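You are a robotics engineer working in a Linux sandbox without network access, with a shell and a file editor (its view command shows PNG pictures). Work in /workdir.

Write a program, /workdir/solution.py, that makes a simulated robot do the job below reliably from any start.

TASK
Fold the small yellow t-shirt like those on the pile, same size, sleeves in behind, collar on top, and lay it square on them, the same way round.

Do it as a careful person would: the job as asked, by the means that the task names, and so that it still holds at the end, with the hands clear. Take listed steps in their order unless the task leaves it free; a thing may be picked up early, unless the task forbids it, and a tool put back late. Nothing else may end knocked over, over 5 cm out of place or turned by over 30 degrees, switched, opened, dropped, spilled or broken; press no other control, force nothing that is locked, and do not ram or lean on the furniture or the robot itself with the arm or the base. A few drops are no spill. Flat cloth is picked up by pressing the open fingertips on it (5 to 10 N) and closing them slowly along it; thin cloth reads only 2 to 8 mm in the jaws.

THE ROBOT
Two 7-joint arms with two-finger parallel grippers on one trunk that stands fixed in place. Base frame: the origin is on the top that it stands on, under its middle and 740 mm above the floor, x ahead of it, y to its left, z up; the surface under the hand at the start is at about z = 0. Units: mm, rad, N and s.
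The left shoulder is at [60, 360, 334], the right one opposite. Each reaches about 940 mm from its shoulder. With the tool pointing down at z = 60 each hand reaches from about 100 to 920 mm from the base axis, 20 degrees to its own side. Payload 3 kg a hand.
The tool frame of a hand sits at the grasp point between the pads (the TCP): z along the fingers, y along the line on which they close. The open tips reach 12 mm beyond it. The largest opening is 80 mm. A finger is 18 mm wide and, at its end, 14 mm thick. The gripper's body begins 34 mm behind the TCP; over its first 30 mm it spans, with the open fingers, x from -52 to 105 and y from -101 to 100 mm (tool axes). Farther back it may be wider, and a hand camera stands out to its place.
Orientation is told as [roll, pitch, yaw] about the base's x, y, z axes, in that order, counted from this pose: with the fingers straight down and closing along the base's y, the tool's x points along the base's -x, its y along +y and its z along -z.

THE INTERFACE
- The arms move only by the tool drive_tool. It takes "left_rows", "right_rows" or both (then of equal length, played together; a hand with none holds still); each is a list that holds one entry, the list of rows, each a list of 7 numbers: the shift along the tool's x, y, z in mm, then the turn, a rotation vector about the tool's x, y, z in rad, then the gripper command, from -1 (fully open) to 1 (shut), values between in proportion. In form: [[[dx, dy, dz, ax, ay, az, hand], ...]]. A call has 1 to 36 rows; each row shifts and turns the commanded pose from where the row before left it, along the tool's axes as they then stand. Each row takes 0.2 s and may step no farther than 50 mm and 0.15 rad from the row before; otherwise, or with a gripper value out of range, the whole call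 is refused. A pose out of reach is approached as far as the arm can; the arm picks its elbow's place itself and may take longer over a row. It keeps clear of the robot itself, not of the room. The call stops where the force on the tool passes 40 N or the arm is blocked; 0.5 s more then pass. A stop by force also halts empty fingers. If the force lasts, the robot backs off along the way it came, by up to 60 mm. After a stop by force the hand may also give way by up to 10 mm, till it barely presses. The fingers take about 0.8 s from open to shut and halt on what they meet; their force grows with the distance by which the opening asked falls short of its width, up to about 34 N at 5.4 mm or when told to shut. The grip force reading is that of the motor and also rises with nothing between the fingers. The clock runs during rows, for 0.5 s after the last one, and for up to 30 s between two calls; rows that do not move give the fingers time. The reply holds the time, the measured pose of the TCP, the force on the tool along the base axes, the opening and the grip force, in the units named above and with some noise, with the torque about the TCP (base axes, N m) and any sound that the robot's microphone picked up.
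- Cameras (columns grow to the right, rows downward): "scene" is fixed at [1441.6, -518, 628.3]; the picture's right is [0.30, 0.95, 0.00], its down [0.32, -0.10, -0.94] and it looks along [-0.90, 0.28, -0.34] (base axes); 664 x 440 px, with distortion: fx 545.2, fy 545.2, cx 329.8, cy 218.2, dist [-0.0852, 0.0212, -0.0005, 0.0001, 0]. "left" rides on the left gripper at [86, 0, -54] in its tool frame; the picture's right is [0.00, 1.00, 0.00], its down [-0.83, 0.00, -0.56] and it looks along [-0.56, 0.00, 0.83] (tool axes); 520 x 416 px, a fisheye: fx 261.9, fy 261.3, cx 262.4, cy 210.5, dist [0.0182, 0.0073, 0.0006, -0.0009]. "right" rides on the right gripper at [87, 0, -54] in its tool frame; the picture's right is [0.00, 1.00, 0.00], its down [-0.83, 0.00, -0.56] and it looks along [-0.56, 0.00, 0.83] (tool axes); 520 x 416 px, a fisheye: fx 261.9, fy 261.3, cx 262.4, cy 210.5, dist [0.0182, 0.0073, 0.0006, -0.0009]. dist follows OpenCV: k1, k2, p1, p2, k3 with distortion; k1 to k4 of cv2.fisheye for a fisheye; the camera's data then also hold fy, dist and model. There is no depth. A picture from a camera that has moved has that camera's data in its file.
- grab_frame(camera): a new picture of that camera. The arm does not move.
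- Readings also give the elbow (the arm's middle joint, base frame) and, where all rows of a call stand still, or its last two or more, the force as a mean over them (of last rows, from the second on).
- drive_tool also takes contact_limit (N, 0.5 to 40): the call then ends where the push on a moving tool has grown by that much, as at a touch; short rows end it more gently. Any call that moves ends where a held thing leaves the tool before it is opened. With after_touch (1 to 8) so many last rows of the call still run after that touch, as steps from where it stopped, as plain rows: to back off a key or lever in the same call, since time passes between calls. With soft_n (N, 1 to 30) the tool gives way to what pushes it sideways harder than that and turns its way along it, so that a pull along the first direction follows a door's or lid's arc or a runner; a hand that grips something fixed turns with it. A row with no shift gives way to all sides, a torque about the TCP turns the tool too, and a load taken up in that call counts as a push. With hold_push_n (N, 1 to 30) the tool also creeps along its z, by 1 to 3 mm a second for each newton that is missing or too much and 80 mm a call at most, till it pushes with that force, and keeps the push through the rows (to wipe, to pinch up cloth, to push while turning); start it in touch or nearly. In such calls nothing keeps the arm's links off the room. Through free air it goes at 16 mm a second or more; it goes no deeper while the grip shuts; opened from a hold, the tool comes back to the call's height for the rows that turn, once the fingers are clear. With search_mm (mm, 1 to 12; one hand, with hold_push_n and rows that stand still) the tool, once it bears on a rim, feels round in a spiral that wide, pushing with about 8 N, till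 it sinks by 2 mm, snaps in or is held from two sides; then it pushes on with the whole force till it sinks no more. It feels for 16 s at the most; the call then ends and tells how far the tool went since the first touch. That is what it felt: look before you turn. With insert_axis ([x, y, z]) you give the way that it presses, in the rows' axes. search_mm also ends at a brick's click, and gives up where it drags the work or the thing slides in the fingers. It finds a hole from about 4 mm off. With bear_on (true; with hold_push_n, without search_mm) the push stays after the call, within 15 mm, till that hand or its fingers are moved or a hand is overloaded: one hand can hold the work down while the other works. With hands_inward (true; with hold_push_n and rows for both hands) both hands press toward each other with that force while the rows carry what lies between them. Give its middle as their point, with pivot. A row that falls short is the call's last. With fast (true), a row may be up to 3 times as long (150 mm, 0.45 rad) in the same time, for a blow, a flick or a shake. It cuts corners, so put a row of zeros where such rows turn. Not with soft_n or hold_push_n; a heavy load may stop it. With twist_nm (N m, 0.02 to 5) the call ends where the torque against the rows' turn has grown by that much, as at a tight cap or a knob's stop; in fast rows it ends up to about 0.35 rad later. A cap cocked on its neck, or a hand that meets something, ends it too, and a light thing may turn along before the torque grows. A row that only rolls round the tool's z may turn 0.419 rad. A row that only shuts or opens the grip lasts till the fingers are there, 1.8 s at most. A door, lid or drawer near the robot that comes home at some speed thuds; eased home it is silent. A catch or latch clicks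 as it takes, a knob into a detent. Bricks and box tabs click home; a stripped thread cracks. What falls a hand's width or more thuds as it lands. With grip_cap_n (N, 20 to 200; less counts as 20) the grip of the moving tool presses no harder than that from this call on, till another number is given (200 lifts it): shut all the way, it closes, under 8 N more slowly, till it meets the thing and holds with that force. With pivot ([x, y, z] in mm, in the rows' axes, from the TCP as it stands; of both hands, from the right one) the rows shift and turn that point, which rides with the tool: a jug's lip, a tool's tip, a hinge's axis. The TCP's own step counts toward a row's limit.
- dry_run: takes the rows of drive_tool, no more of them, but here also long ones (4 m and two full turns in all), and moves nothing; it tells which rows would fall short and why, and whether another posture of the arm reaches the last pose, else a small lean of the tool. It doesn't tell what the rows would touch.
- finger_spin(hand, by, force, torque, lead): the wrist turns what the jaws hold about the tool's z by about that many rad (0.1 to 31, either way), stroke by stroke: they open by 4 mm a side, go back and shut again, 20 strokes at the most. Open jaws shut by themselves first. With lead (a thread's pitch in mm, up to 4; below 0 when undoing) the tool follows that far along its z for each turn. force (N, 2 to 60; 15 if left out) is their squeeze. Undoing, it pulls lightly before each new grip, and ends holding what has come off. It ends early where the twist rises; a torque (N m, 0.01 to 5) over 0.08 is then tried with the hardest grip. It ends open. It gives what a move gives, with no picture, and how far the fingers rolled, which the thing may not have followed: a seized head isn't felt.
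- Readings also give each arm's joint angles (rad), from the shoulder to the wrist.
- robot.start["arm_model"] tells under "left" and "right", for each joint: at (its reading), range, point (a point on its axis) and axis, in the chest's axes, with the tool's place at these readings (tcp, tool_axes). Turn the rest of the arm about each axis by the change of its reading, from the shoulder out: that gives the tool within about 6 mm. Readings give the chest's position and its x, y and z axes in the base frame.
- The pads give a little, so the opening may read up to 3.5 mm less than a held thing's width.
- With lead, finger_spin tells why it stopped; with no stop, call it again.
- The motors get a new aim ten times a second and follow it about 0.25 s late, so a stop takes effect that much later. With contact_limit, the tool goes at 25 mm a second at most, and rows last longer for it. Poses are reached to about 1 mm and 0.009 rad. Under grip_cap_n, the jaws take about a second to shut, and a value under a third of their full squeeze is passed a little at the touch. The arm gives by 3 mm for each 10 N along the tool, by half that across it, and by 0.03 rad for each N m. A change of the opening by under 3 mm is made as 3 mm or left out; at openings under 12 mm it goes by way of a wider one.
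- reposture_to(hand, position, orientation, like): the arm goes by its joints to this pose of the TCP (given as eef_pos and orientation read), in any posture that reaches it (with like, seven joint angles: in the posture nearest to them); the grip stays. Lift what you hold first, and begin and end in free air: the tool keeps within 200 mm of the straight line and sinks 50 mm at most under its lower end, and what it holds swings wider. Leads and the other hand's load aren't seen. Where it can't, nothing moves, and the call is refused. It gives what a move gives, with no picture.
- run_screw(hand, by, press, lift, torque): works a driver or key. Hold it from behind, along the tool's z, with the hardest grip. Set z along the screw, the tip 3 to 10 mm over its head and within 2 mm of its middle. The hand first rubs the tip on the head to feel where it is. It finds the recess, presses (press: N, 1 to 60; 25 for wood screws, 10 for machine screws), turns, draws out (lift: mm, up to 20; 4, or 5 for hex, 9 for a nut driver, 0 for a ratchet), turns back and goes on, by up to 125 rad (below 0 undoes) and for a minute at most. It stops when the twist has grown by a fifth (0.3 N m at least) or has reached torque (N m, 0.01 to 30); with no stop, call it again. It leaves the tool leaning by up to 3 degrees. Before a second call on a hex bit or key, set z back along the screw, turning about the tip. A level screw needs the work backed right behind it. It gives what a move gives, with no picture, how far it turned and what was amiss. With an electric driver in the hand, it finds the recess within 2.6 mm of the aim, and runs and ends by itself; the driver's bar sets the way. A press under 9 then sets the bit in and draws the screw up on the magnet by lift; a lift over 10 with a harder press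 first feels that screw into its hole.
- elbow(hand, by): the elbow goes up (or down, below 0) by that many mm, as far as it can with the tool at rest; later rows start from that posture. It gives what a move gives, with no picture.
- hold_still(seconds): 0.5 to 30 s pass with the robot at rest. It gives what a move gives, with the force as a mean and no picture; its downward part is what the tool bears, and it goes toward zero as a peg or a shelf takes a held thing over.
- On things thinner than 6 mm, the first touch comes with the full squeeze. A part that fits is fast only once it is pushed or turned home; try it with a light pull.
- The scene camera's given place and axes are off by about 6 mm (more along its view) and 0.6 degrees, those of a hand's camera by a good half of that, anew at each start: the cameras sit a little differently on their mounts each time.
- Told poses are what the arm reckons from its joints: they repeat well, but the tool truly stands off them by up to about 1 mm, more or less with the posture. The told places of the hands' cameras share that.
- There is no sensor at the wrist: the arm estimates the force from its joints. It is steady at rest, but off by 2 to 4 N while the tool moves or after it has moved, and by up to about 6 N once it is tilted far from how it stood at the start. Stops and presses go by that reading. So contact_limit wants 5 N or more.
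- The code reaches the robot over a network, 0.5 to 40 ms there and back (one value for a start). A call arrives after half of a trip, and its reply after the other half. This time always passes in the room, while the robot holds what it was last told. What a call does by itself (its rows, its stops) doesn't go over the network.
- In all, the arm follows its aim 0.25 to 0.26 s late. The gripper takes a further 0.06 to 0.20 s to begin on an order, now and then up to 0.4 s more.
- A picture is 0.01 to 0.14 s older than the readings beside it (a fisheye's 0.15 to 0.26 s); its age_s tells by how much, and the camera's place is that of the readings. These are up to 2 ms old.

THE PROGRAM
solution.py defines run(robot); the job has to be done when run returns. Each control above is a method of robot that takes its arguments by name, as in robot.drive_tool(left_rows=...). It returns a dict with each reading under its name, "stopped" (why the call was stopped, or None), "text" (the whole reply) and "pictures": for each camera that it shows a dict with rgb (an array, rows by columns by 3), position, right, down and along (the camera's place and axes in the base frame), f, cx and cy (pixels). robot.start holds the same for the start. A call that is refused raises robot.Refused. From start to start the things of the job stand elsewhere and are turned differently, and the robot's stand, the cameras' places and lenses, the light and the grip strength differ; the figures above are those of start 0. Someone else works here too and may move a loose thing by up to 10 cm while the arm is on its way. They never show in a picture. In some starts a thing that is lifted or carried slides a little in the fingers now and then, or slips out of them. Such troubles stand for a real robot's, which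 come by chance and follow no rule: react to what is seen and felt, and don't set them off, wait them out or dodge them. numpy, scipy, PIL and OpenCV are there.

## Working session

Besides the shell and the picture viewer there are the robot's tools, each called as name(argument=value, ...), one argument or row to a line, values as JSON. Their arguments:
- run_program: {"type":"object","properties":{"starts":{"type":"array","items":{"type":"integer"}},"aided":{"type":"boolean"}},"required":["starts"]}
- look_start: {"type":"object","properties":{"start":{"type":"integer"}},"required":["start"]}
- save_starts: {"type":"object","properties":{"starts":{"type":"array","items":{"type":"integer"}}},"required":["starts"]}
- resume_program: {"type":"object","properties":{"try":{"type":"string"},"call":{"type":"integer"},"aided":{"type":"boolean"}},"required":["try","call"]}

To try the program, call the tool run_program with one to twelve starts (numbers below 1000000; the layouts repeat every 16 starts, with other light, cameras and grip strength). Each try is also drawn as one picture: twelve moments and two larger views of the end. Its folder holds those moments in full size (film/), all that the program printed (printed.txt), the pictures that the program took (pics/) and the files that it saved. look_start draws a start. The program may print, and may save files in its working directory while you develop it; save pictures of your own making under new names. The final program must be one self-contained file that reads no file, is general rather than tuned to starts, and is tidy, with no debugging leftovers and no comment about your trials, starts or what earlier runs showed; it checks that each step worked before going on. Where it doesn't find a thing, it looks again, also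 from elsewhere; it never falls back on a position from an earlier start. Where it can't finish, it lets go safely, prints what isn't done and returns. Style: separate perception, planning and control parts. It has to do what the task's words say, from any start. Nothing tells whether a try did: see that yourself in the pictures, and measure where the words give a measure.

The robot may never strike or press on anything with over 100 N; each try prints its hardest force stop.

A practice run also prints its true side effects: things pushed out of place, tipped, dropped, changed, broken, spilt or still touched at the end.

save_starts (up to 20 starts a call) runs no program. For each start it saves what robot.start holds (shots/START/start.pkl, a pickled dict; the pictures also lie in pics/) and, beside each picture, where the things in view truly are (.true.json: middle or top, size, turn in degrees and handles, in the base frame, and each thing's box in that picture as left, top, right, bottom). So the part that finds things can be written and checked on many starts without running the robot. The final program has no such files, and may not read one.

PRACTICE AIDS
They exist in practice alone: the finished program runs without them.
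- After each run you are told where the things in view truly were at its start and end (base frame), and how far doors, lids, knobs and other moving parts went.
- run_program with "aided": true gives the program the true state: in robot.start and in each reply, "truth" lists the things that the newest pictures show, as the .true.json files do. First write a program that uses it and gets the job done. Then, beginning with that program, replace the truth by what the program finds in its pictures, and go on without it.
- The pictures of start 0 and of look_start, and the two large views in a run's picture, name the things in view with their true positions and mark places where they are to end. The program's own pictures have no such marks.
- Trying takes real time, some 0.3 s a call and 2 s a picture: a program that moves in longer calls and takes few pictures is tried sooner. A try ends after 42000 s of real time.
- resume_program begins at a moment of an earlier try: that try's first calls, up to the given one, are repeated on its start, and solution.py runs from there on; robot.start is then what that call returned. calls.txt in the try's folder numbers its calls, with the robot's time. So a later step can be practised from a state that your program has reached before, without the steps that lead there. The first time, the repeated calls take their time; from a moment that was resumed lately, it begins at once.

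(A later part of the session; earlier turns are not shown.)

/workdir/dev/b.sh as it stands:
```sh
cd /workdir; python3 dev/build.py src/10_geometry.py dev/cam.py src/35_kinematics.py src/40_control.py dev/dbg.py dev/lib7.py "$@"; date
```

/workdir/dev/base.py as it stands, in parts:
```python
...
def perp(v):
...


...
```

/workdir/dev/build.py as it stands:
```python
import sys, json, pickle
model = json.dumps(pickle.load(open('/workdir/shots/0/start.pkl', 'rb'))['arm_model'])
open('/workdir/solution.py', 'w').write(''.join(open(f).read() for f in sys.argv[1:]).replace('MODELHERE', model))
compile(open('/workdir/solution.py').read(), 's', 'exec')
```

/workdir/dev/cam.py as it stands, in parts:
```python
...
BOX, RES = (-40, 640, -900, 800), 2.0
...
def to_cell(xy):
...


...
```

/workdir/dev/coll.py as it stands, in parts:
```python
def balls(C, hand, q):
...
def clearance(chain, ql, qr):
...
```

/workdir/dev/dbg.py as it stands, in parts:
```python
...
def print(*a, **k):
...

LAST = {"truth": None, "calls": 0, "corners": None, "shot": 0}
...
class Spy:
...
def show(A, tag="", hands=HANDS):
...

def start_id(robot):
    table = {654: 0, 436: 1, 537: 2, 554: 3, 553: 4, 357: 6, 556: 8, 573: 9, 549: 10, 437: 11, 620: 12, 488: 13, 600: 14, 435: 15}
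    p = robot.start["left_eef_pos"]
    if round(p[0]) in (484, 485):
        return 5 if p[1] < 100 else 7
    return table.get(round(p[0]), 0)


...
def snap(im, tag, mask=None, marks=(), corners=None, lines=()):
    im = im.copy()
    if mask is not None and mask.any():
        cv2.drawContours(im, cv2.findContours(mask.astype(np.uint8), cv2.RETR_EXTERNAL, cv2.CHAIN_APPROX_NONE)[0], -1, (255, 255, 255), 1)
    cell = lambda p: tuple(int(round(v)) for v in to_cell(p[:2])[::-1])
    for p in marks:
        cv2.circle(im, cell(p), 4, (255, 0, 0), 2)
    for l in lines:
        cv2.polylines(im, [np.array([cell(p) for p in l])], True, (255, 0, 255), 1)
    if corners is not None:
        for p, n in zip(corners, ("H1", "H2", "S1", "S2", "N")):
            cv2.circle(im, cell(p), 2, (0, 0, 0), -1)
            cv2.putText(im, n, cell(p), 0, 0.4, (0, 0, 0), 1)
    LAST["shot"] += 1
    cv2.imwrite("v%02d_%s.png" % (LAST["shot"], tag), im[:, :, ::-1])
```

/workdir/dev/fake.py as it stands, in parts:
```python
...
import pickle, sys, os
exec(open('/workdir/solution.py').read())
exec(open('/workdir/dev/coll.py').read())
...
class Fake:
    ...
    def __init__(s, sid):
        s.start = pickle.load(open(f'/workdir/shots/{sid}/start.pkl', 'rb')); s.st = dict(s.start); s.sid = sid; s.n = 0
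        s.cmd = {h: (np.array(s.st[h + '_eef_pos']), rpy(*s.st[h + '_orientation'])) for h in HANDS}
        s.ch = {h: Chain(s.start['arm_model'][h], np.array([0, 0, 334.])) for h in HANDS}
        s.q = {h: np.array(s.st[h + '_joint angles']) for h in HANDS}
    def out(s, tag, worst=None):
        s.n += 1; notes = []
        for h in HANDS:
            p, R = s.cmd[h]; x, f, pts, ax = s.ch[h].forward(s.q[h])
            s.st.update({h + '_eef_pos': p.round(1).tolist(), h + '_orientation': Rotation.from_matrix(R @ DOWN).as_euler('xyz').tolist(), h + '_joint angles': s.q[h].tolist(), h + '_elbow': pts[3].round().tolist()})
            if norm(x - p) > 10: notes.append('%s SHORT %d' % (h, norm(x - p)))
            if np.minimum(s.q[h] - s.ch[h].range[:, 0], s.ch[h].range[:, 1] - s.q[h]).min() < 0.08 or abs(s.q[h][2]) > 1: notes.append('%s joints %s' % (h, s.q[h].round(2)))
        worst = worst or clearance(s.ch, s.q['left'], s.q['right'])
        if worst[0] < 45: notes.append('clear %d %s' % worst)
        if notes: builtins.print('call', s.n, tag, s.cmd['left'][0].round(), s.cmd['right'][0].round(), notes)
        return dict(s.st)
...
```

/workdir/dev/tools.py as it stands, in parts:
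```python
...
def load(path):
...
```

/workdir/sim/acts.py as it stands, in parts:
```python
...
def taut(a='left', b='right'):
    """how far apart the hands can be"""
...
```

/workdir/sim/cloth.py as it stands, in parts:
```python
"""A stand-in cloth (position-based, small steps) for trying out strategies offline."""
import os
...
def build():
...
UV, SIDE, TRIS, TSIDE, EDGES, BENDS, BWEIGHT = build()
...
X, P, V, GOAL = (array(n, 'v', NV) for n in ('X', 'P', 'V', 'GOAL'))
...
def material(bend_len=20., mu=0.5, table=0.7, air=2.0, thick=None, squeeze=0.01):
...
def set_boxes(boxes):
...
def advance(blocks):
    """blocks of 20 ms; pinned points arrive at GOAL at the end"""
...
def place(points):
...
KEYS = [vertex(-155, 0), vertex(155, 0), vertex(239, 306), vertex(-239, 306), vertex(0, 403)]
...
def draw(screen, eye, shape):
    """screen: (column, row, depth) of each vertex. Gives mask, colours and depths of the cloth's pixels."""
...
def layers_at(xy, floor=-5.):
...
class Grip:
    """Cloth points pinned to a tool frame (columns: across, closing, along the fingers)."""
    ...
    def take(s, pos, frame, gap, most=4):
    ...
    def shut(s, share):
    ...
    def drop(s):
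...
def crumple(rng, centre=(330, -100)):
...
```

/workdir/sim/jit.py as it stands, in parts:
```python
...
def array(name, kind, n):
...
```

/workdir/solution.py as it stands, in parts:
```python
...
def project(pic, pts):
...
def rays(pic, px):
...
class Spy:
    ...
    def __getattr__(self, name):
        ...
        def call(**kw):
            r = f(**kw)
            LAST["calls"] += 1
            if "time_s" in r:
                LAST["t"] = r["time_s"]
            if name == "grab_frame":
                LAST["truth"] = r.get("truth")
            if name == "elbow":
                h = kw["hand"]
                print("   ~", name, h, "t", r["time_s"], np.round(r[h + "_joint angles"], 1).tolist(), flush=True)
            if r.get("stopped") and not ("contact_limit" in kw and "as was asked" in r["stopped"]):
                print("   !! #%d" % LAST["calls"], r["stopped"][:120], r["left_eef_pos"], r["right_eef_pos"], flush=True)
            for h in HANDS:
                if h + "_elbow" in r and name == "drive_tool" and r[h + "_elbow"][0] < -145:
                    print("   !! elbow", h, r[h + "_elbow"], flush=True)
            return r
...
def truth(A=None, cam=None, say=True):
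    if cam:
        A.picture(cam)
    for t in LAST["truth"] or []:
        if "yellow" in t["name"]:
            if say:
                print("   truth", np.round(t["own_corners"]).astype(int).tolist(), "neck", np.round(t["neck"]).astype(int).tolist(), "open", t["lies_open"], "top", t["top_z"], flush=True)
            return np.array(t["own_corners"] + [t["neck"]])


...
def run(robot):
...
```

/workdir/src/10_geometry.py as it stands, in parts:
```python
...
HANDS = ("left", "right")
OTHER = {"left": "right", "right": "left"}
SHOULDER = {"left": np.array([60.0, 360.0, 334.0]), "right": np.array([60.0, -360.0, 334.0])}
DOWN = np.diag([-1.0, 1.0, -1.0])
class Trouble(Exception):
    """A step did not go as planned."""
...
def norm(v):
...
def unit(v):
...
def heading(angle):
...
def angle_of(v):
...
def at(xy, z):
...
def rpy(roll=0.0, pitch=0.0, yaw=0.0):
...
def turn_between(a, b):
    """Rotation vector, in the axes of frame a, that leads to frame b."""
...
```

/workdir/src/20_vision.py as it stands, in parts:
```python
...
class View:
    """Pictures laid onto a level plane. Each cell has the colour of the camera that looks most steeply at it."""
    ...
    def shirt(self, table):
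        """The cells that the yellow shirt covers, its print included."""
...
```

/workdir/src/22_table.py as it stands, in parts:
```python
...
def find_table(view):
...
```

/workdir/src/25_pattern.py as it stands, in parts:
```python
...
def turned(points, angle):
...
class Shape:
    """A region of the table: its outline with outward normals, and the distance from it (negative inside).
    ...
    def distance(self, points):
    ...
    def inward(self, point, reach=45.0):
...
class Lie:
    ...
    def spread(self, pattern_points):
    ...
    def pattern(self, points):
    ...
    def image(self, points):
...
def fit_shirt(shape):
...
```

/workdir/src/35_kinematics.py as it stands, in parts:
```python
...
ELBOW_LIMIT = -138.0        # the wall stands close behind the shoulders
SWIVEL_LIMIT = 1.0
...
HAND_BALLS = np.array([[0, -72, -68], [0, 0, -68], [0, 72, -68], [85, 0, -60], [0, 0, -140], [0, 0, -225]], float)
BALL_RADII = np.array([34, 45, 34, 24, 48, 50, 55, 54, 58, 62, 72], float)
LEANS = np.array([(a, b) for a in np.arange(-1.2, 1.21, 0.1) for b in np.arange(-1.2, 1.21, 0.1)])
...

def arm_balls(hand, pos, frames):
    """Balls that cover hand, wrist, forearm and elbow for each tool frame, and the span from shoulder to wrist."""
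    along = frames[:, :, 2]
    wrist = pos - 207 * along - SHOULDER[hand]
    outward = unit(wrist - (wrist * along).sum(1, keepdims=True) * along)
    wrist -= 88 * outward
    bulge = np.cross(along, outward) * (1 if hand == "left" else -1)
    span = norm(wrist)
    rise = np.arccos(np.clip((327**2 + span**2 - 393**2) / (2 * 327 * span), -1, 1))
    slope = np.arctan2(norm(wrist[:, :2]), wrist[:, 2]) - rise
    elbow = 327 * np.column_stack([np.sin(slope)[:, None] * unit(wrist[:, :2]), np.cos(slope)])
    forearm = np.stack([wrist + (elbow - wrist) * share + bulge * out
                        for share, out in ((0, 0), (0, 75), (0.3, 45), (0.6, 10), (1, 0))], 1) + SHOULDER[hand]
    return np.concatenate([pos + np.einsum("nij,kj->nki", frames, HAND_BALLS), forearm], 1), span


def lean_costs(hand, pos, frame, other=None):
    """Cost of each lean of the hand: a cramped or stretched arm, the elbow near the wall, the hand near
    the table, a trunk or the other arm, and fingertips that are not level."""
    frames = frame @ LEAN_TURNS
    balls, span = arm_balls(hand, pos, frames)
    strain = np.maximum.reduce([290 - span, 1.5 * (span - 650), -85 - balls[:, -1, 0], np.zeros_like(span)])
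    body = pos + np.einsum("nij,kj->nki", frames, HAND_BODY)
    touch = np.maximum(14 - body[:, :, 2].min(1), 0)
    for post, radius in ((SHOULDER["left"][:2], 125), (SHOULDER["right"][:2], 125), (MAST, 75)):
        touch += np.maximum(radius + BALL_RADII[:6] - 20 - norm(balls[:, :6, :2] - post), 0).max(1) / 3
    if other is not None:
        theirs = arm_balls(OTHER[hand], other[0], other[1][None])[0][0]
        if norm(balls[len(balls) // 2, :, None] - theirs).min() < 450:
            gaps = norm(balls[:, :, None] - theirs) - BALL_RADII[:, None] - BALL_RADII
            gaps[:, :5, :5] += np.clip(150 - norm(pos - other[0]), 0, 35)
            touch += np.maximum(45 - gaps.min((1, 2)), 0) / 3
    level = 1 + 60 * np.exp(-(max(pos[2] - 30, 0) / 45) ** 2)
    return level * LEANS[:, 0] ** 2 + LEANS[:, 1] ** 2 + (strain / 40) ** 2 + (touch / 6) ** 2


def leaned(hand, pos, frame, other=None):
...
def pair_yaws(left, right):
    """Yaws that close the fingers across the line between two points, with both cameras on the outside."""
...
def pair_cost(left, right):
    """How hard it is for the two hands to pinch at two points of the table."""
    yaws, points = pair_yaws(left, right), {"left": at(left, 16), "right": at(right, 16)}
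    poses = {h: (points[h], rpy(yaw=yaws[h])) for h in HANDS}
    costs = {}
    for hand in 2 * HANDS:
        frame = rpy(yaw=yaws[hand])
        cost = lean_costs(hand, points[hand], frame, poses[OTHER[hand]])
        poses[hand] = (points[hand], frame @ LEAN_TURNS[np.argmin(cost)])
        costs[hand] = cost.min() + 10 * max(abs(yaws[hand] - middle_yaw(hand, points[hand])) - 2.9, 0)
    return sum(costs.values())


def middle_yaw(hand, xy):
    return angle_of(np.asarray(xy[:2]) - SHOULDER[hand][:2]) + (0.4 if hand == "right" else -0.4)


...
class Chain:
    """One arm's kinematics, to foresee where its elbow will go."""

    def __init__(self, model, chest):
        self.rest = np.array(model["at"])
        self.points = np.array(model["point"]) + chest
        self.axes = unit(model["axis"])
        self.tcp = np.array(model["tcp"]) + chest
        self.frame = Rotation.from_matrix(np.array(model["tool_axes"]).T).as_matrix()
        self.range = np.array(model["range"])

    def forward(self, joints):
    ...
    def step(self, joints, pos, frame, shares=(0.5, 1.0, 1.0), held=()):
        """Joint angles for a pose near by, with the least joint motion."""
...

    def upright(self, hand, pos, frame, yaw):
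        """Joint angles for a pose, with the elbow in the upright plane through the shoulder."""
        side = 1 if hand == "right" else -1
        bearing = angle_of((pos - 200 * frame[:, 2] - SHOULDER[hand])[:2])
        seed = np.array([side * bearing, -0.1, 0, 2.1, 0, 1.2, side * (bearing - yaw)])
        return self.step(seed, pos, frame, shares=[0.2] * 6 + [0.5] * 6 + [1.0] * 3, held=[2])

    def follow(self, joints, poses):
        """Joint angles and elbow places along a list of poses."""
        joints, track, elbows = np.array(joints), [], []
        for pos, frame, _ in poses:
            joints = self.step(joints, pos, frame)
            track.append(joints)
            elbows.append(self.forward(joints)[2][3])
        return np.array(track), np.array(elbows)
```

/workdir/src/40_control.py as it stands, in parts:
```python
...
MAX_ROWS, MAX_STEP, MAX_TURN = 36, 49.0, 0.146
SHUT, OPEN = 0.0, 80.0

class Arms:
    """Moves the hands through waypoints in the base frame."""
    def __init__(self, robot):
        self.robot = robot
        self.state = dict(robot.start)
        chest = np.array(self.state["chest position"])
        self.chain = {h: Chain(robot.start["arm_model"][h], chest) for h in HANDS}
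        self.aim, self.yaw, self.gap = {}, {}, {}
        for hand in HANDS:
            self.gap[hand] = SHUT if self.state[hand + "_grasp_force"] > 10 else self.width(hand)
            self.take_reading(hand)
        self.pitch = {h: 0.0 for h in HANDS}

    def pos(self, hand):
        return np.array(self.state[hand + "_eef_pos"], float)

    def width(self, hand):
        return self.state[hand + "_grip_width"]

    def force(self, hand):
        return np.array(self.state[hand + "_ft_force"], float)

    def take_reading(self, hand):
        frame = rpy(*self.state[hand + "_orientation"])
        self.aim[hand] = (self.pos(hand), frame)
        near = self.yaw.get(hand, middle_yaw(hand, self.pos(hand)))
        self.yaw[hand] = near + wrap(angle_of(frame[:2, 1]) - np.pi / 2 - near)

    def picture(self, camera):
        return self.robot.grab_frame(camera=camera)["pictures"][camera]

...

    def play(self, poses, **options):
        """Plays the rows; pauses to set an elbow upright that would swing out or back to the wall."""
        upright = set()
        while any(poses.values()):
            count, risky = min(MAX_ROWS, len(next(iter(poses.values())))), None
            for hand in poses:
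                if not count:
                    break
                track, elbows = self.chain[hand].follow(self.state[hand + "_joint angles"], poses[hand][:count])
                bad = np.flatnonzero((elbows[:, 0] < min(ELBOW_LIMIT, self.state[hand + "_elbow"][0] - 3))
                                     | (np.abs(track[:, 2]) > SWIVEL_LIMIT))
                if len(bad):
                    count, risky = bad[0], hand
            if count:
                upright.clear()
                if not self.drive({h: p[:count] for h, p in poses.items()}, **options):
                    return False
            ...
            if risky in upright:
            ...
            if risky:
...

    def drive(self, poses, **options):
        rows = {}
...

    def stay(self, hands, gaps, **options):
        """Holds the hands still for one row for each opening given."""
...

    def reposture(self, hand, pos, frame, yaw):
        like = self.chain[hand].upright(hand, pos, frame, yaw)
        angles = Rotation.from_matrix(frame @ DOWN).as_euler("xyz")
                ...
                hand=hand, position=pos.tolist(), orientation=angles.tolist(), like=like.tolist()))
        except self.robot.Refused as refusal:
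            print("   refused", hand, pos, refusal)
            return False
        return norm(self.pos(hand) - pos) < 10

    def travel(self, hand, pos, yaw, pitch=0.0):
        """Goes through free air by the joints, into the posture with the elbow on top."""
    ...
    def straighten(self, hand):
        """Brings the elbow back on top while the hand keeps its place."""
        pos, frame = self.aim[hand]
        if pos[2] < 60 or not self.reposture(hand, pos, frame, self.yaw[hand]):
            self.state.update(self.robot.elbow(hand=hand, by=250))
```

```bash
cd /workdir; cat > tmp/pd.py <<'E'
exec(open('/workdir/src/10_geometry.py').read()); exec(open('/workdir/src/35_kinematics.py').read()); exec(open('/workdir/dev/coll.py').read())
import pickle
M=pickle.load(open('/workdir/shots/0/start.pkl','rb'))['arm_model']; ch={h:Chain(M[h],np.array([0,0,334.])) for h in HANDS}
a,b=np.array([336,109.]),np.array([347,-41.]); yaws=pair_yaws(a,b)
for z in (16,110):
  P={'left':at(a,z),'right':at(b,z)}; poses={h:(P[h],rpy(yaw=yaws[h])) for h in HANDS}
  for h in HANDS*2: poses[h]=(P[h],leaned(h,P[h],rpy(yaw=yaws[h]),poses[OTHER[h]]))
  q={h:ch[h].upright(h,*poses[h],yaws[h]) for h in HANDS}
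  for h in HANDS:
    B,r,n=balls(ch[h],h,q[h]); print(h,poses[h][1][:,2].round(2),q[h].round(2),[B[i].round().tolist() for i in range(len(n)) if n[i]=='wrist'], arm_balls(h,P[h],poses[h][1][None])[0][0,5:8].round().tolist())
  print(clearance(ch,q['left'],q['right']))
E
python3 tmp/pd.py
```

```text
left [ 0.   -0.05 -1.  ] [ 0.89  0.37  0.    2.71  0.76  0.04 -1.37] [[249.0, 139.0, 222.0], [244.0, 97.0, 224.0], [239.0, 55.0, 225.0], [248.0, 129.0, 222.0], [335.0, 119.0, 223.0]] [[335.0, 119.0, 241.0], [269.0, 176.0, 220.0], [220.0, 119.0, 222.0]]
right [-0.    0.05 -1.  ] [ 0.89  0.42  0.    2.59  0.33  0.11 -1.08] [[279.0, -107.0, 220.0], [256.0, -71.0, 222.0], [233.0, -35.0, 224.0], [273.0, -98.0, 221.0], [348.0, -51.0, 223.0]] [[348.0, -52.0, 241.0], [287.0, -115.0, 220.0], [233.0, -63.0, 223.0]]
(np.float64(-10.019182738169079), 'Lwrist-Rwrist')
left [-0.03 -0.01 -1.  ] [ 0.74 -0.01  0.    2.8   0.07  0.37 -0.82] [[280.0, 173.0, 318.0], [253.0, 140.0, 319.0], [227.0, 107.0, 320.0], [273.0, 165.0, 319.0], [342.0, 110.0, 317.0]] [[343.0, 111.0, 335.0], [276.0, 169.0, 318.0], [227.0, 113.0, 320.0]]
right [-0.    0.05 -1.  ] [ 0.84  0.1   0.    2.66  0.11  0.35 -0.9 ] [[290.0, -118.0, 314.0], [261.0, -87.0, 315.0], [232.0, -56.0, 317.0], [283.0, -111.0, 314.0], [348.0, -51.0, 317.0]] [[348.0, -52.0, 335.0], [288.0, -116.0, 314.0], [233.0, -64.0, 317.0]]
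(np.float64(61.38306973473979), 'Llink7-Rlink7')
```

```bash
cd /workdir; python3 - <<'E'
s=open('src/35_kinematics.py').read()
a=s.index('def arm_balls'); b=s.index('def lean_costs')
s=s[:a]+'''def arm_balls(pos, frames, wrist, bulge, elbow):
    """Balls that cover hand, wrist, forearm and elbow; the forearm bulges sideways at the wrist."""
    forearm = [wrist + (elbow - wrist) * share + bulge * out for share, out in FOREARM_BALLS]
    return np.concatenate([pos + np.einsum("nij,kj->nki", frames, HAND_BALLS), np.stack(forearm, 1)], 1)


def ball_gaps(mine, theirs):
    return norm(mine[:, :, None] - theirs[:, None]) - BALL_RADII[:, None] - BALL_RADII


def upright_balls(hand, pos, frames):
    """An arm's balls for each tool frame with the elbow on top, and the span from shoulder to wrist."""
    along = frames[:, :, 2]
    wrist = pos - 207 * along - SHOULDER[hand]
    outward = unit(wrist - (wrist * along).sum(1, keepdims=True) * along)
    wrist -= 88 * outward
    span = norm(wrist)
    rise = np.arccos(np.clip((327**2 + span**2 - 393**2) / (2 * 327 * span), -1, 1))
    slope = np.arctan2(norm(wrist[:, :2]), wrist[:, 2]) - rise
    elbow = 327 * np.column_stack([np.sin(slope)[:, None] * unit(wrist[:, :2]), np.cos(slope)])
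    bulge = np.cross(along, outward) * SIDE[hand]
    return arm_balls(pos, frames, wrist + SHOULDER[hand], bulge, elbow + SHOULDER[hand]), span


'''+s[b:]
s=s.replace("BALL_RADII = np","FOREARM_BALLS = ((0, 0), (0, 75), (0.3, 45), (0.6, 10), (1, 0))\nBALL_RADII = np")
s=s.replace("balls, span = arm_balls(hand, pos, frames)","balls, span = upright_balls(hand, pos, frames)")
s=s.replace("theirs = arm_balls(OTHER[hand], other[0], other[1][None])[0][0]","theirs = upright_balls(OTHER[hand], other[0], other[1][None])[0]")
s=s.replace("norm(balls[len(balls) // 2, :, None] - theirs).min() < 450","ball_gaps(balls[[len(balls) // 2]], theirs).min() < 330")
s=s.replace("gaps = norm(balls[:, :, None] - theirs) - BALL_RADII[:, None] - BALL_RADII\n","gaps = ball_gaps(balls, theirs)\n")
s=s.replace('''    def __init__(self, model, chest):
''','''    def __init__(self, hand, model, chest):
        self.hand = hand
''')
s=s.replace('''    def upright(self, hand, pos, frame, yaw):''','''    def upright(self, pos, frame, yaw):''')
s=s.replace('''        side = 1 if hand == "right" else -1
        bearing = angle_of((pos - 200 * frame[:, 2] - SHOULDER[hand])[:2])''','''        side = -SIDE[self.hand]
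        bearing = angle_of((pos - 200 * frame[:, 2] - SHOULDER[self.hand])[:2])''')
a=s.index('    def follow')
s=s[:a]+'''    def balls(self, joints):
        pos, frame, points, axes = self.forward(joints)
        return arm_balls(pos, frame[None], points[[5]], -SIDE[self.hand] * axes[5], points[3])[0]

    def follow(self, joints, poses):
        """Joint angles and the arm's balls along a list of poses."""
        track = [np.array(joints)]
        for pos, frame, _ in poses:
            track.append(self.step(track[-1], pos, frame))
        return np.array(track[1:]), np.array([self.balls(joints) for joints in track[1:]])
'''
s=s.replace('+ (0.4 if hand == "right" else -0.4)','- 0.8 * SIDE[hand]').replace("middle_yaw(hand, points[hand])) - 2.9","middle_yaw(hand, points[hand])) - 2.6")
open('src/35_kinematics.py','w').write(s)
s=open('src/10_geometry.py').read()
s=s.replace('SHOULDER = {','SIDE = {"left": 1, "right": -1}\nSHOULDER = {')
open('src/10_geometry.py','w').write(s)
s=open('src/40_control.py').read()
s=s.replace('Chain(robot.start["arm_model"][h], chest)','Chain(h, robot.start["arm_model"][h], chest)')
s=s.replace(".upright(hand, pos, frame, yaw)",".upright(pos, frame, yaw)")
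s=s.replace('''        except self.robot.Refused as refusal:
            print("   refused", hand, pos, refusal)
''','''        except self.robot.Refused:
''')
a=s.index('    def play'); b=s.index('    def drive')
s=s[:a]+'''    def safe_rows(self, poses):
        """How many rows can be played before an elbow swings out or to the wall or the arms meet, and the hands at fault."""
        count, faulty, balls = min(MAX_ROWS, len(next(iter(poses.values())))), [], {}
        present = {h: self.chain[h].balls(self.state[h + "_joint angles"])[None] for h in HANDS}
        for hand in poses:
            track, balls[hand] = self.chain[hand].follow(self.state[hand + "_joint angles"], poses[hand][:MAX_ROWS])
            bad = np.flatnonzero((balls[hand][:, -1, 0] < min(ELBOW_LIMIT, present[hand][0, -1, 0] - 3))
                                 | (np.abs(track[:, 2]) > SWIVEL_LIMIT))
            if len(bad) and bad[0] < count:
                count, faulty = bad[0], [hand]
        gaps = ball_gaps(*(balls.get(h, present[h]) for h in HANDS)).min((1, 2))
        bad = np.flatnonzero(gaps < min(ARM_GAP, ball_gaps(*present.values()).min() - 3))
        return (bad[0], HANDS) if len(bad) and bad[0] < count else (count, faulty)

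    def play(self, poses, **options):
        """Plays the rows; pauses to set an elbow upright where that is needed."""
        upright = set()
        while any(poses.values()):
            count, faulty = self.safe_rows(poses)
            if count:
                upright.clear()
                if not self.drive({h: p[:count] for h, p in poses.items()}, **options):
                    return False
                poses = {h: p[count:] for h, p in poses.items()}
            if faulty and upright >= set(faulty):
                for hand in HANDS:
                    self.take_reading(hand)
                raise Trouble("an arm would meet the wall or the other arm")
            for hand in set(faulty) - upright:
                self.straighten(hand)
                upright.add(hand)
        return True

'''+s[b:]
s=s.replace("SHUT, OPEN = 0.0, 80.0","SHUT = 0.0\nARM_GAP = 10.0")
s=s.replace('''        pos, frame = self.aim[hand]
        if pos[2] < 60 or not self.reposture(hand, pos, frame, self.yaw[hand]):
            self.state.update(self.robot.elbow(hand=hand, by=250))''','''        self.state.update(self.robot.elbow(hand=hand, by=250))
        pos, frame = self.aim[hand]
        if pos[2] > 150 and np.abs(np.array(self.state[hand + "_joint angles"])[[2, 4]]).max() > 0.8:
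            self.reposture(hand, pos, frame, self.yaw[hand])''')
open('src/40_control.py','w').write(s)
E
cat > src/45_handling.py <<'E'


# ---------------------------------------------------------------- control: handling cloth

LOOK_HEIGHT = 430.0
LAY_YAW = {"left": -np.pi / 2, "right": np.pi / 2}
PINCH_GAP = 44.0
HOLDS_FROM = 1.2            # opening (mm) that shows cloth between shut fingers


def way(pos=None, **more):
    return more if pos is None else dict(more, pos=np.array(pos, float))


class Handling:
    """Looks, pinches and moves cloth; raises Trouble where a step falls short."""

    def __init__(self, arms):
        self.arms = arms

    def move(self, ways, **options):
        if not self.arms.move(ways, **options):
            raise Trouble("a move fell short: %s" % self.arms.state["stopped"])

    def look_ways(self, centre):
        return {h: [way((centre[0], centre[1] + 130 * SIDE[h], LOOK_HEIGHT), yaw=LAY_YAW[h], pitch=0.1, gap=PINCH_GAP)]
                for h in HANDS}

    def look(self, centre):
        """Both hands' pictures from above a place."""
        ways = self.look_ways(centre)
        if any(norm(self.arms.pos(h) - ways[h][0]["pos"]) > 5 for h in HANDS):
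            self.move(ways)
        for hand in HANDS:
            if abs(self.arms.state[hand + "_joint angles"][2]) > 0.45:
                self.arms.straighten(hand)
        return [self.arms.picture(hand) for hand in HANDS]

    def pinch(self, points, yaws, floor=0.0, gap=PINCH_GAP):
        """Presses the open fingertips on the cloth and closes them along it. Gives the openings."""
        arms = self.arms
        self.move({h: [way(at(p, floor + 130), yaw=yaws[h], pitch=0.0, gap=gap), way(at(p, floor + 42))]
                   for h, p in points.items()})
        for hand, point in points.items():
            arms.move({hand: [way(at(point, floor + 8))]}, speed=25, contact_limit=6)
        self.close(points, gap)
        return {h: arms.width(h) for h in points}

    def close(self, hands, gap):
        arms = self.arms
        arms.move({h: [way(arms.aim[h][0] - [0, 0, 1.0]), way(gap=SHUT)] for h in hands})
        for _ in range(3):
            if max(arms.width(h) for h in hands) > 9:
                arms.stay(hands, [SHUT])

    def holds(self, hands):
        return all(self.arms.width(h) > HOLDS_FROM for h in hands)

    def let_go(self, hands, then=None):
        """Opens the fingers and draws them up out of the cloth."""
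        aim = self.arms.aim
        self.move({h: [way(gap=PINCH_GAP), way(aim[h][0] + [0, 0, 35], speed=110), way(aim[h][0] + [10, 0, 110])]
                   + (then[h] if then else []) for h in hands})

    def pair_ways(self, y, span, path):
        return {h: [way((x, y + SIDE[h] * span / 2, z), yaw=LAY_YAW[h]) for x, z in path] for h in HANDS}

    def lift(self, y, span, place):
        ways = self.pair_ways(y, span, [place])
        self.move({h: [way(self.arms.aim[h][0] + [0, 0, 90], speed=200)] + ways[h] for h in HANDS})

    def pull(self):
        return self.arms.force("right")[1] - self.arms.force("left")[1]

    def stretch(self, y, span, place, most=470.0):
        """Draws the hands apart till the cloth between them is taut. Gives the span at which it just is."""
        pulls = []
        while span < most and self.holds(HANDS):
            span += 32
            self.move(self.pair_ways(y, span, [place]))
            pulls.append(self.pull())
            gain = pulls[-1] - np.clip(np.median(pulls[:-1] or [0]), -2, 2)
            if gain > 5:
                return span - 22 - 2.2 * gain
        return span - 20

    def lay(self, y, span, front, back, high):
        """Lowers the hanging cloth past the table's edge and draws it over the edge towards the robot."""
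        path = [(front + 55, high), (front + 55, 290), (back + 155, 115), (back + 50, 55), (back, 24)]
        self.move(self.pair_ways(y, span, path), speed=230)
E
cat > sim/try.py <<'E'
"""The program on a stand-in robot with stand-in cloth. usage: try.py START [SEED]"""
import pickle, sys, os, json, builtins, time
sys.path.insert(0, '/workdir/sim')
import cloth as K
from cloth import X, V, UV, KEYS
exec(open(os.environ.get('PROG', '/workdir/solution.py')).read())
exec(open('/workdir/dev/coll.py').read())
PILES = {0:(284,188,60),1:(324,456,86),2:(343,318,113),3:(261,118,115),4:(291,416,117),5:(259,178,71),6:(299,481,85),7:(342,236,83),8:(258,98,123),9:(316,295,64),10:(310,245,77),11:(349,407,86),12:(304,263,90),13:(333,419,66),14:(313,217,83),15:(238,542,98)}
say = builtins.print
class Fake:
    class Refused(Exception): pass
    def __init__(s, sid, seed):
        s.start = pickle.load(open(f'/workdir/shots/{sid}/start.pkl', 'rb')); s.st = dict(s.start); s.sid = sid; s.n = 0
        s.cmd = {h: (np.array(s.st[h + '_eef_pos']), rpy(*s.st[h + '_orientation'])) for h in HANDS}
        s.ch = {h: Chain(h, s.start['arm_model'][h], np.array([0, 0, 334.])) for h in HANDS}
        s.q = {h: np.array(s.st[h + '_joint angles']) for h in HANDS}
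        s.rng = np.random.default_rng(seed); s.g = {h: K.Grip() for h in HANDS}; s.w = {h: 80. for h in HANDS}; s.w0 = dict(s.w); s.shut = {h: False for h in HANDS}
        s.edge, s.end = (460, -555) if sid in (6, 15) else (497, -750); s.pile = PILES[sid]
        K.material(s.rng.uniform(17, 23), s.rng.uniform(.4, .7), s.rng.uniform(.5, .9))
        c = [t for t in json.load(open(f'/workdir/shots/{sid}/pics/000_scene.true.json'))['things'] if 'yellow' in t['name']][0]['centre']
        K.crumple(s.rng, (min(c[0], 330), min(c[1], s.pile[1] - 290)))
        K.set_boxes([((s.edge - 1000, 0, -20), (1000, 3000, 20), 0), ((s.pile[0], s.pile[1], 0), (114, 94, 42), np.radians(s.pile[2] - 90))])
        s.rays = {}; s.start['truth'] = s.truth(); s.frames = []; s.hist = {h: [s.cmd[h][0]] * 5 for h in HANDS}
    def truth(s):
        return [{'name': 'yellow', 'own_corners': X[KEYS[:4], :3].tolist(), 'neck': X[KEYS[4], :3].tolist(), 'lies_open': 0, 'top_z': float(X[:, 2].max())}]
    def on_pile(s, xy):
        l = turned(xy - np.array(s.pile[:2]), -np.radians(s.pile[2] - 90)); return (abs(l[..., 0]) < 114) & (abs(l[..., 1]) < 94), l
    def floor(s, p, R):
        return max(12 + 42 * s.on_pile(q)[0] + 3.6 / K.LAYERS * min(K.layers_at(q), 6 * K.LAYERS // 2) for q in (p[:2] + R[:2, 1] * 25, p[:2] - R[:2, 1] * 25))
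    def out(s, tag, worst=None):
        s.n += 1; notes = []; pull = 0
        if all(len(g.idx) for g in s.g.values()):
            pull = max(0, norm(s.cmd['left'][0] - s.cmd['right'][0]) - norm(UV[s.g['left'].idx][:, None] - UV[s.g['right'].idx]).min() - 10) * 0.12
        for h in HANDS:
            p, R = s.cmd[h]; x, f, pts, ax = s.ch[h].forward(s.q[h])
            s.st.update({h + '_eef_pos': p.round(1).tolist(), h + '_orientation': Rotation.from_matrix(R @ DOWN).as_euler('xyz').tolist(), h + '_joint angles': s.q[h].tolist(), h + '_elbow': pts[3].round().tolist(),
                h + '_ft_force': (pull * unit(s.cmd[OTHER[h]][0] - p) + s.rng.normal(0, .5, 3)).round(1).tolist(), h + '_grip_width': max(s.w[h], s.g[h].layers * 4 / K.LAYERS)})
            if norm(x - p) > 10: notes.append('%s SHORT %d' % (h, norm(x - p)))
            if np.minimum(s.q[h] - s.ch[h].range[:, 0], s.ch[h].range[:, 1] - s.q[h]).min() < 0.05: notes.append('%s joints %s' % (h, s.q[h].round(2)))
        worst = worst or clearance(s.ch, s.q['left'], s.q['right'])
        if worst[0] < 20: notes.append('clear %d %s' % worst)
        if notes: say('call', s.n, tag, s.cmd['left'][0].round(), s.cmd['right'][0].round(), notes)
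        return dict(s.st, text='')
    def tick(s, pose, gap):
        for h in HANDS:
            s.hist[h] = s.hist[h][1:] + [pose[h][0]]; p, R = np.mean(s.hist[h], 0), pose[h][1]
            if h in gap:
                if gap[h] < 1 and not s.shut[h]:
                    s.shut[h] = True; s.w0[h] = max(s.w[h], 5)
                    if p[2] < s.floor(p, R) + 6: s.g[h].take(p, R, s.w[h], (s.rng.choice([2, 4, 4]) if p[2] < 21 else 12) * K.LAYERS // 2)
                s.w[h] += np.clip(gap[h] - s.w[h], -4, 4)
                if gap[h] > 5 and s.w[h] > 8: s.shut[h] = False; s.g[h].drop()
                if s.shut[h] and len(s.g[h].idx): s.g[h].shut(1 - s.w[h] / s.w0[h])
            s.g[h].aim(p, R)
        if any(len(g.idx) for g in s.g.values()) or np.abs(V[:, :3]).max() > 12 and s.st['time_s'] < s.last + 2: K.advance(2)
        if any(len(g.idx) for g in s.g.values()): s.last = s.st['time_s']
        s.st['time_s'] += .04
    last = 0
    def drive_tool(s, **kw):
        rows = {h: np.array(kw[h + '_rows'][0]) for h in HANDS if h + '_rows' in kw}; n = len(next(iter(rows.values()))); assert n <= 36
        worst = (999, ''); big = 3 if kw.get('fast') else 1; s.st['stopped'] = None
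        for i in range(n):
            old = dict(s.cmd); gap = {h: 40 * (1 - rows[h][i][6]) for h in rows}
            for h in rows:
                p, R = s.cmd[h]; r = rows[h][i]
                assert norm(r[:3]) <= 50 * big and norm(r[3:6]) <= .15 * big
                p, R = p + R @ r[:3], R @ Rotation.from_rotvec(r[3:6]).as_matrix()
                if 'contact_limit' in kw and p[2] < s.floor(p, R): p[2] = s.floor(p, R); s.st['stopped'] = 'as was asked'
                s.cmd[h] = p, R; s.q[h] = s.ch[h].step(s.q[h], p, R)
            for t in np.arange(1, 6) / 5:
                s.tick({h: (old[h][0] + (s.cmd[h][0] - old[h][0]) * t, old[h][1] @ Rotation.from_rotvec(t * turn_between(old[h][1], s.cmd[h][1])).as_matrix()) for h in HANDS}, gap)
            while all(norm(rows[h][i][:6]) < 1e-6 for h in rows) and any(abs(s.w[h] - gap[h]) > .1 for h in rows): s.tick(s.cmd, gap)
            worst = min(worst, clearance(s.ch, s.q['left'], s.q['right']))
            if s.st['stopped']: break
        for k in range(12): s.tick(s.cmd, gap)
        return s.out('drive', worst)
    def elbow(s, hand, by):
        q = s.q[hand].copy()
        for k in range(10):
            q[2] *= 0.6; q = s.ch[hand].step(q, *s.cmd[hand], held=[2])
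        s.q[hand] = q; s.st['time_s'] += 1.5; s.st['stopped'] = None
        return s.out('elbow')
    def hold_still(s, **k): return s.out('still')
    def reposture_to(s, hand, position, orientation, like):
        s.cmd[hand] = np.array(position), rpy(*orientation); s.q[hand] = np.array(like); s.st['time_s'] += 2.5; s.st['stopped'] = None
        return s.out('reposture')
    def grab_frame(s, camera):
        s.n += 1; d = dict(s.start['pictures'][camera]); p, R = s.cmd[camera]
        d.update(position=p + R @ [86, 0, -54], right=R[:, 1], down=R @ [-.83, 0, -.558], along=R @ [-.558, 0, .83], dist=[0, 0, 0, 0])
        if camera not in s.rays:
            u, v = np.meshgrid((np.arange(520) - d['cx']) / d['f'], (np.arange(416) - d['cy']) / d['fy']); t = np.hypot(u, v) + 1e-9
            s.rays[camera] = np.dstack([u / t * np.sin(t), v / t * np.sin(t), np.cos(t)])
        ray = s.rays[camera] @ np.array([d['right'], d['down'], d['along']]); o = d['position']
        hit = lambda z: o[:2] + ray[..., :2] * ((z - o[2]) / np.minimum(ray[..., 2:], -1e-3))
        im = np.zeros((416, 520, 3)); im[:] = (150, 125, 100); g = hit(0)
        im[(g[..., 0] < s.edge) & (g[..., 1] > s.end) & (g[..., 1] < 850)] = (100, 125, 170)
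        for z in (0, 10, 20, 30, 42):
            m, l = s.on_pile(hit(z)); im[m] = (130, 45, 40) if z < 21 else (205, 205, 200)
        im[m & (l[..., 0] > 30) & (abs(l[..., 1]) < 48 - (110 - l[..., 0]) * .4)] = (90, 140, 110)
        for h in HANDS: im[norm(g - SHOULDER[h][:2]) < 75] = 225
        col, row, _ = project(d, X[:, :3].astype(float)); dist = norm(X[:, :3] - o)
        m, c, _ = K.draw(np.column_stack([col, row, dist]), o, (416, 520)); im[m] = c
        d['rgb'] = np.clip(im + s.rng.normal(0, 2, im.shape), 0, 255).astype(np.uint8)
        return {'pictures': {camera: d}, 'truth': s.truth()}
sid = int(sys.argv[1]); seed = int(sys.argv[2]) if len(sys.argv) > 2 else 0
out = '/workdir/tmp/fake/f%d_start%d' % (seed, sid); os.system('rm -rf %s; mkdir -p %s' % (out, out)); os.chdir(out)
F = Fake(sid, seed); t0 = time.time()
if len(sys.argv) > 3: exec(sys.argv[3])
run(F); say('calls', F.n, 'time %.0f real %.0f' % (F.st['time_s'], time.time() - t0))
E
cat tmp/learn_a.txt | wc -l
```

```text
9
```

```bash
cd /workdir; cat > src/30_planning.py <<'E'


# ---------------------------------------------------------------- planning: where to take hold

INSET = 20.0                # how far inside the outline a pinch is set
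EDGE_ROOM = 32.0            # ... and how far from the table's edge
FOLD_LINE = np.array([(90.0, 14.0), (90.0, 385.0)])


def corners(shape):
    """Places to pinch at the tips of an outline, as (point, sharpness, whether the tip hangs over the edge)."""
    sharpness = shape.sharpness()
    rank = sharpness.copy()
    rank[cv2.convexHull(shape.edge.astype(np.float32), returnPoints=False)[:, 0]] += 0.1
    tips, places = [], []
    for i in np.argsort(-rank):
        if rank[i] > 0.14 and all(norm(shape.edge[i] - shape.edge[j]) > 40 for j in tips):
            tips.append(i)
    limit = shape.front - EDGE_ROOM
    for i in tips:
        point = shape.edge[i] + INSET * shape.inward(shape.edge[i])
        if point[0] <= limit:
            places.append((point, sharpness[i], 0.0))
        else:
            rim = shape.edge[np.argmin(norm(shape.edge - point) + 1e4 * (shape.edge[:, 0] > limit))]
            places.append((np.minimum(rim + INSET * shape.inward(rim), [limit, np.inf]), 0.0, 1.0))
    return places


def opening_pairs(shape, held):
    """Pairs of tips, the most promising first."""
    places, rated = corners(shape), []
    for i, (a, sharp_a, cut_a) in enumerate(places):
        for b, sharp_b, cut_b in places[:i]:
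            span = norm(a - b)
            if span < 125:
                continue
            line = (b - a) / span
            out = perp(line) * np.sign((a - shape.centre) @ perp(line))
            along = (shape.edge - a) @ line
            beyond = np.mean((shape.sparse - a) @ out > 18)
            over = max(-along.min(), 0) + max(along.max() - span, 0)
            fresh = max(min([norm(p - h) for h in held] + [200]) for p in (a, b))
            rated.append((min(span, 380) / 300 - 3 * beyond - over / 400 + 0.5 * min(sharp_a, sharp_b) + fresh / 300
                          + 0.2 * out[0], a, b))
    return [(a, b) for _, a, b in sorted(rated, key=lambda r: -r[0])]


def fold_line_pairs(lie):
    """The ends of a lengthwise fold line, if they lie open on the table."""
    pairs = []
    for side in (1, -1):
        marks = FOLD_LINE * [side, 1]
        points = lie.spread(marks)
        open_ = (points - lie.crease[0]) @ lie.crease[1] < -30
        alone = SHIRT.distance(lie.pattern(lie.image(points))) > 22
        proved = [lie.seen[norm(SHIRT.edge - mark) < 50].mean() > 0.35 for mark in marks]
        if np.all(open_ & alone & proved & (points[:, 0] < lie.shape.front - EDGE_ROOM + 8)):
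            pairs.append(tuple(points))
    return sorted(pairs, key=lambda pair: -pair[0][0] - pair[1][0])


def assign(pairs, most=1.0):
    """The first pair of points that the hands can take, as a point for each hand."""
    for a, b in pairs:
        ways = [(pair_cost(left, right), left, right) for left, right in ((a, b), (b, a))
                if (left - right)[1] > -0.2 * norm(left - right)]
        cost, left, right = min(ways, key=lambda w: w[0])
        if cost < most:
            return {"left": left, "right": right}
    return None


def nearest_x(y, span):
    """How near to the robot two hands can lay cloth down."""
    offsets = np.abs(np.abs(y + np.array([span, -span]) / 2) - SHOULDER["left"][1])
    return SHOULDER["left"][0] + max(np.sqrt(max(165 ** 2 - offsets.min() ** 2, 0)), 95 if abs(y) > 150 else 65)
E
python3 - <<'E'
s=open('/workdir/dev/dbg.py').read()
s=s.replace("    im = im.copy()\n","    im = np.ascontiguousarray(im.astype(np.uint8))\n")
s=s.replace("to_cell(p[:2])","((np.array(p[:2]) - [BOX[0], BOX[2]]) / RES)")
s=s.replace('''def start_id''','''PILES = {0:(284,188,60),1:(324,456,86),2:(343,318,113),3:(261,118,115),4:(291,416,117),5:(259,178,71),6:(299,481,85),7:(342,236,83),8:(258,98,123),9:(316,295,64),10:(310,245,77),11:(349,407,86),12:(304,263,90),13:(333,419,66),14:(313,217,83),15:(238,542,98)}


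def start_id''')
open('/workdir/dev/dbg.py','w').write(s)
E
cat > dev/b.sh <<'E'
cd /workdir; python3 dev/build.py src/[1-4]*.py dev/dbg.py "$@"; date
E
cat > dev/e13.py <<'E'


def see(H, table, centre, tag):
    view = View(H.look(centre)); m = view.shirt(table); S = Shape(m, table.front); L = fit_shirt(S)
    LAST["snap"] = lambda marks=(): snap(view.rgb, tag + "_%d" % L.score, m, marks, truth(), [L.edge] if L.score > 0 else [])
    return view, S, L


def run(robot):
    sid = start_id(robot)
    var = [8, 15, 0, 2, 12, 4].index(sid)
    A = Arms(Spy(robot)); H = Handling(A)
    for h in HANDS:
        A.move({h: [way(at(A.pos(h), 400))]})
    A.travel("left", (400, 300, 440), 0, 0.3); A.travel("right", (400, -330, 440), 0, 0.3)
    A.stay(HANDS, [None])
    view = View([A.picture(h) for h in HANDS]); table = find_table(view)
    print("table", vars(table)); m = view.shirt(table); snap(view.rgb, "survey", m, corners=truth())
    centre = Shape(m).centre
    pile = PILES[sid]
    if var == 4:
        p = np.array(pile[:2], float) + [90, 0]
        print("white", H.pinch({"left": p}, {"left": 0.0}, 42)); show(A, "white")
        A.move({"left": [way(at(p, 130))]}); show(A, "white up"); A.picture("scene"); A.picture("left")
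        A.move({"left": [way(at(p, 62))]}); H.let_go(["left"])
    yw = 0 if pile[1] > 400 else -330
    for h in HANDS[::-1] if centre[1] > -20 else HANDS:
        w = H.look_ways((340, centre[1]))[h][0]
    held = []
    for n in range(5):
        try:
            view, S, L = see(H, table, (340, centre[1]), "p%d" % n)
            show(A, "look %d score %d flap %.2f" % (n, L.score, L.flap_share))
            span = None
            grips = assign(fold_line_pairs(L)) if L.score > 150 else None
            if grips:
                span = 368
            elif n == 0:
                th = np.radians([0, -50, 60, -110, 180, 120][var]); C = np.array([c[0] for c in corners(S)])
                want = [C[np.argmax(C @ heading(th + d))] for d in (-1.0, 1.0)]
                pairs = sorted(opening_pairs(S, held), key=lambda p: min(norm(np.array(p) - want).sum(), norm(np.array(p)[::-1] - want).sum()))
                grips = assign(pairs)
            else:
                grips = assign(opening_pairs(S, held))
            LAST["snap"](list(grips.values()) if grips else [])
            if not grips:
                print("no grips"); return
            H.pinch(grips, pair_yaws(**grips)); show(A, "pinched span %s" % span)
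            place = (430, 400 if span else 480)
            d = span or norm(grips["left"] - grips["right"])
            H.lift(yw, d, place); show(A, "lifted")
            if not span:
                d = H.stretch(yw, d, place); show(A, "stretched %d" % d)
            truth(A, "scene")
            back = nearest_x(yw, d)
            H.lay(yw, d, table.front, back, place[1] - 40); show(A, "laid")
            held = [A.pos(h)[:2] for h in HANDS]; centre = np.array([340, yw])
            H.let_go(HANDS, H.look_ways(centre))
        except Trouble as e:
            print("TROUBLE", e); show(A, "trouble")
            A.move({h: [way(at(A.pos(h), max(A.pos(h)[2], 200)))] for h in HANDS})
            A.stay(HANDS, [PINCH_GAP])
    see(H, table, centre, "end"); LAST["snap"]()
E
bash dev/b.sh dev/e13.py; cd sim; for s in 8 12; do LAYERS=1 python3 try.py $s 1 2>&1 | tail -12; done; cat /workdir/tmp/fake/f1_start12/log.txt | grep -v truth | cut -c1-150 | head -30
```

```text
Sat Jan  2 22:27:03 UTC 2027
Traceback (most recent call last):
  File "/workdir/sim/try.py", line 109, in <module>
    run(F); say('calls', F.n, 'time %.0f real %.0f' % (F.st['time_s'], time.time() - t0))
    ~~~^^^
  File "<string>", line 935, in run
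  File "<string>", line 859, in truth
  File "<string>", line 564, in picture
  File "<string>", line 808, in call
  File "/workdir/sim/try.py", line 88, in grab_frame
    s.n += 1; d = dict(s.start['pictures'][camera]); p, R = s.cmd[camera]
                                                            ~~~~~^^^^^^^^
KeyError: 'scene'
Traceback (most recent call last):
  File "/workdir/sim/try.py", line 109, in <module>
    run(F); say('calls', F.n, 'time %.0f real %.0f' % (F.st['time_s'], time.time() - t0))
    ~~~^^^
  File "<string>", line 905, in run
  File "<string>", line 564, in picture
  File "<string>", line 808, in call
  File "/workdir/sim/try.py", line 88, in grab_frame
    s.n += 1; d = dict(s.start['pictures'][camera]); p, R = s.cmd[camera]
                                                            ~~~~~^^^^^^^^
KeyError: 'scene'
table {'front': np.float64(496.0), 'right': np.float64(-746.0), 'left': np.float64(798.0)}
white {'left': np.float64(0.0)}
white #10 t=12.7 real=2 l: [394, 263, 53] F[-0.1, -0.4, 0.3] w0.0 r: [400, -330, 440] F[0.4, 0.4, 0.4] w80.0
white up #11 t=13.6 real=2 l: [394, 263, 130] F[-0.2, -0.2, -0.3] w0.0 r: [400, -330, 440] F[0.2, 0.1, 0.8] w80.0
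```

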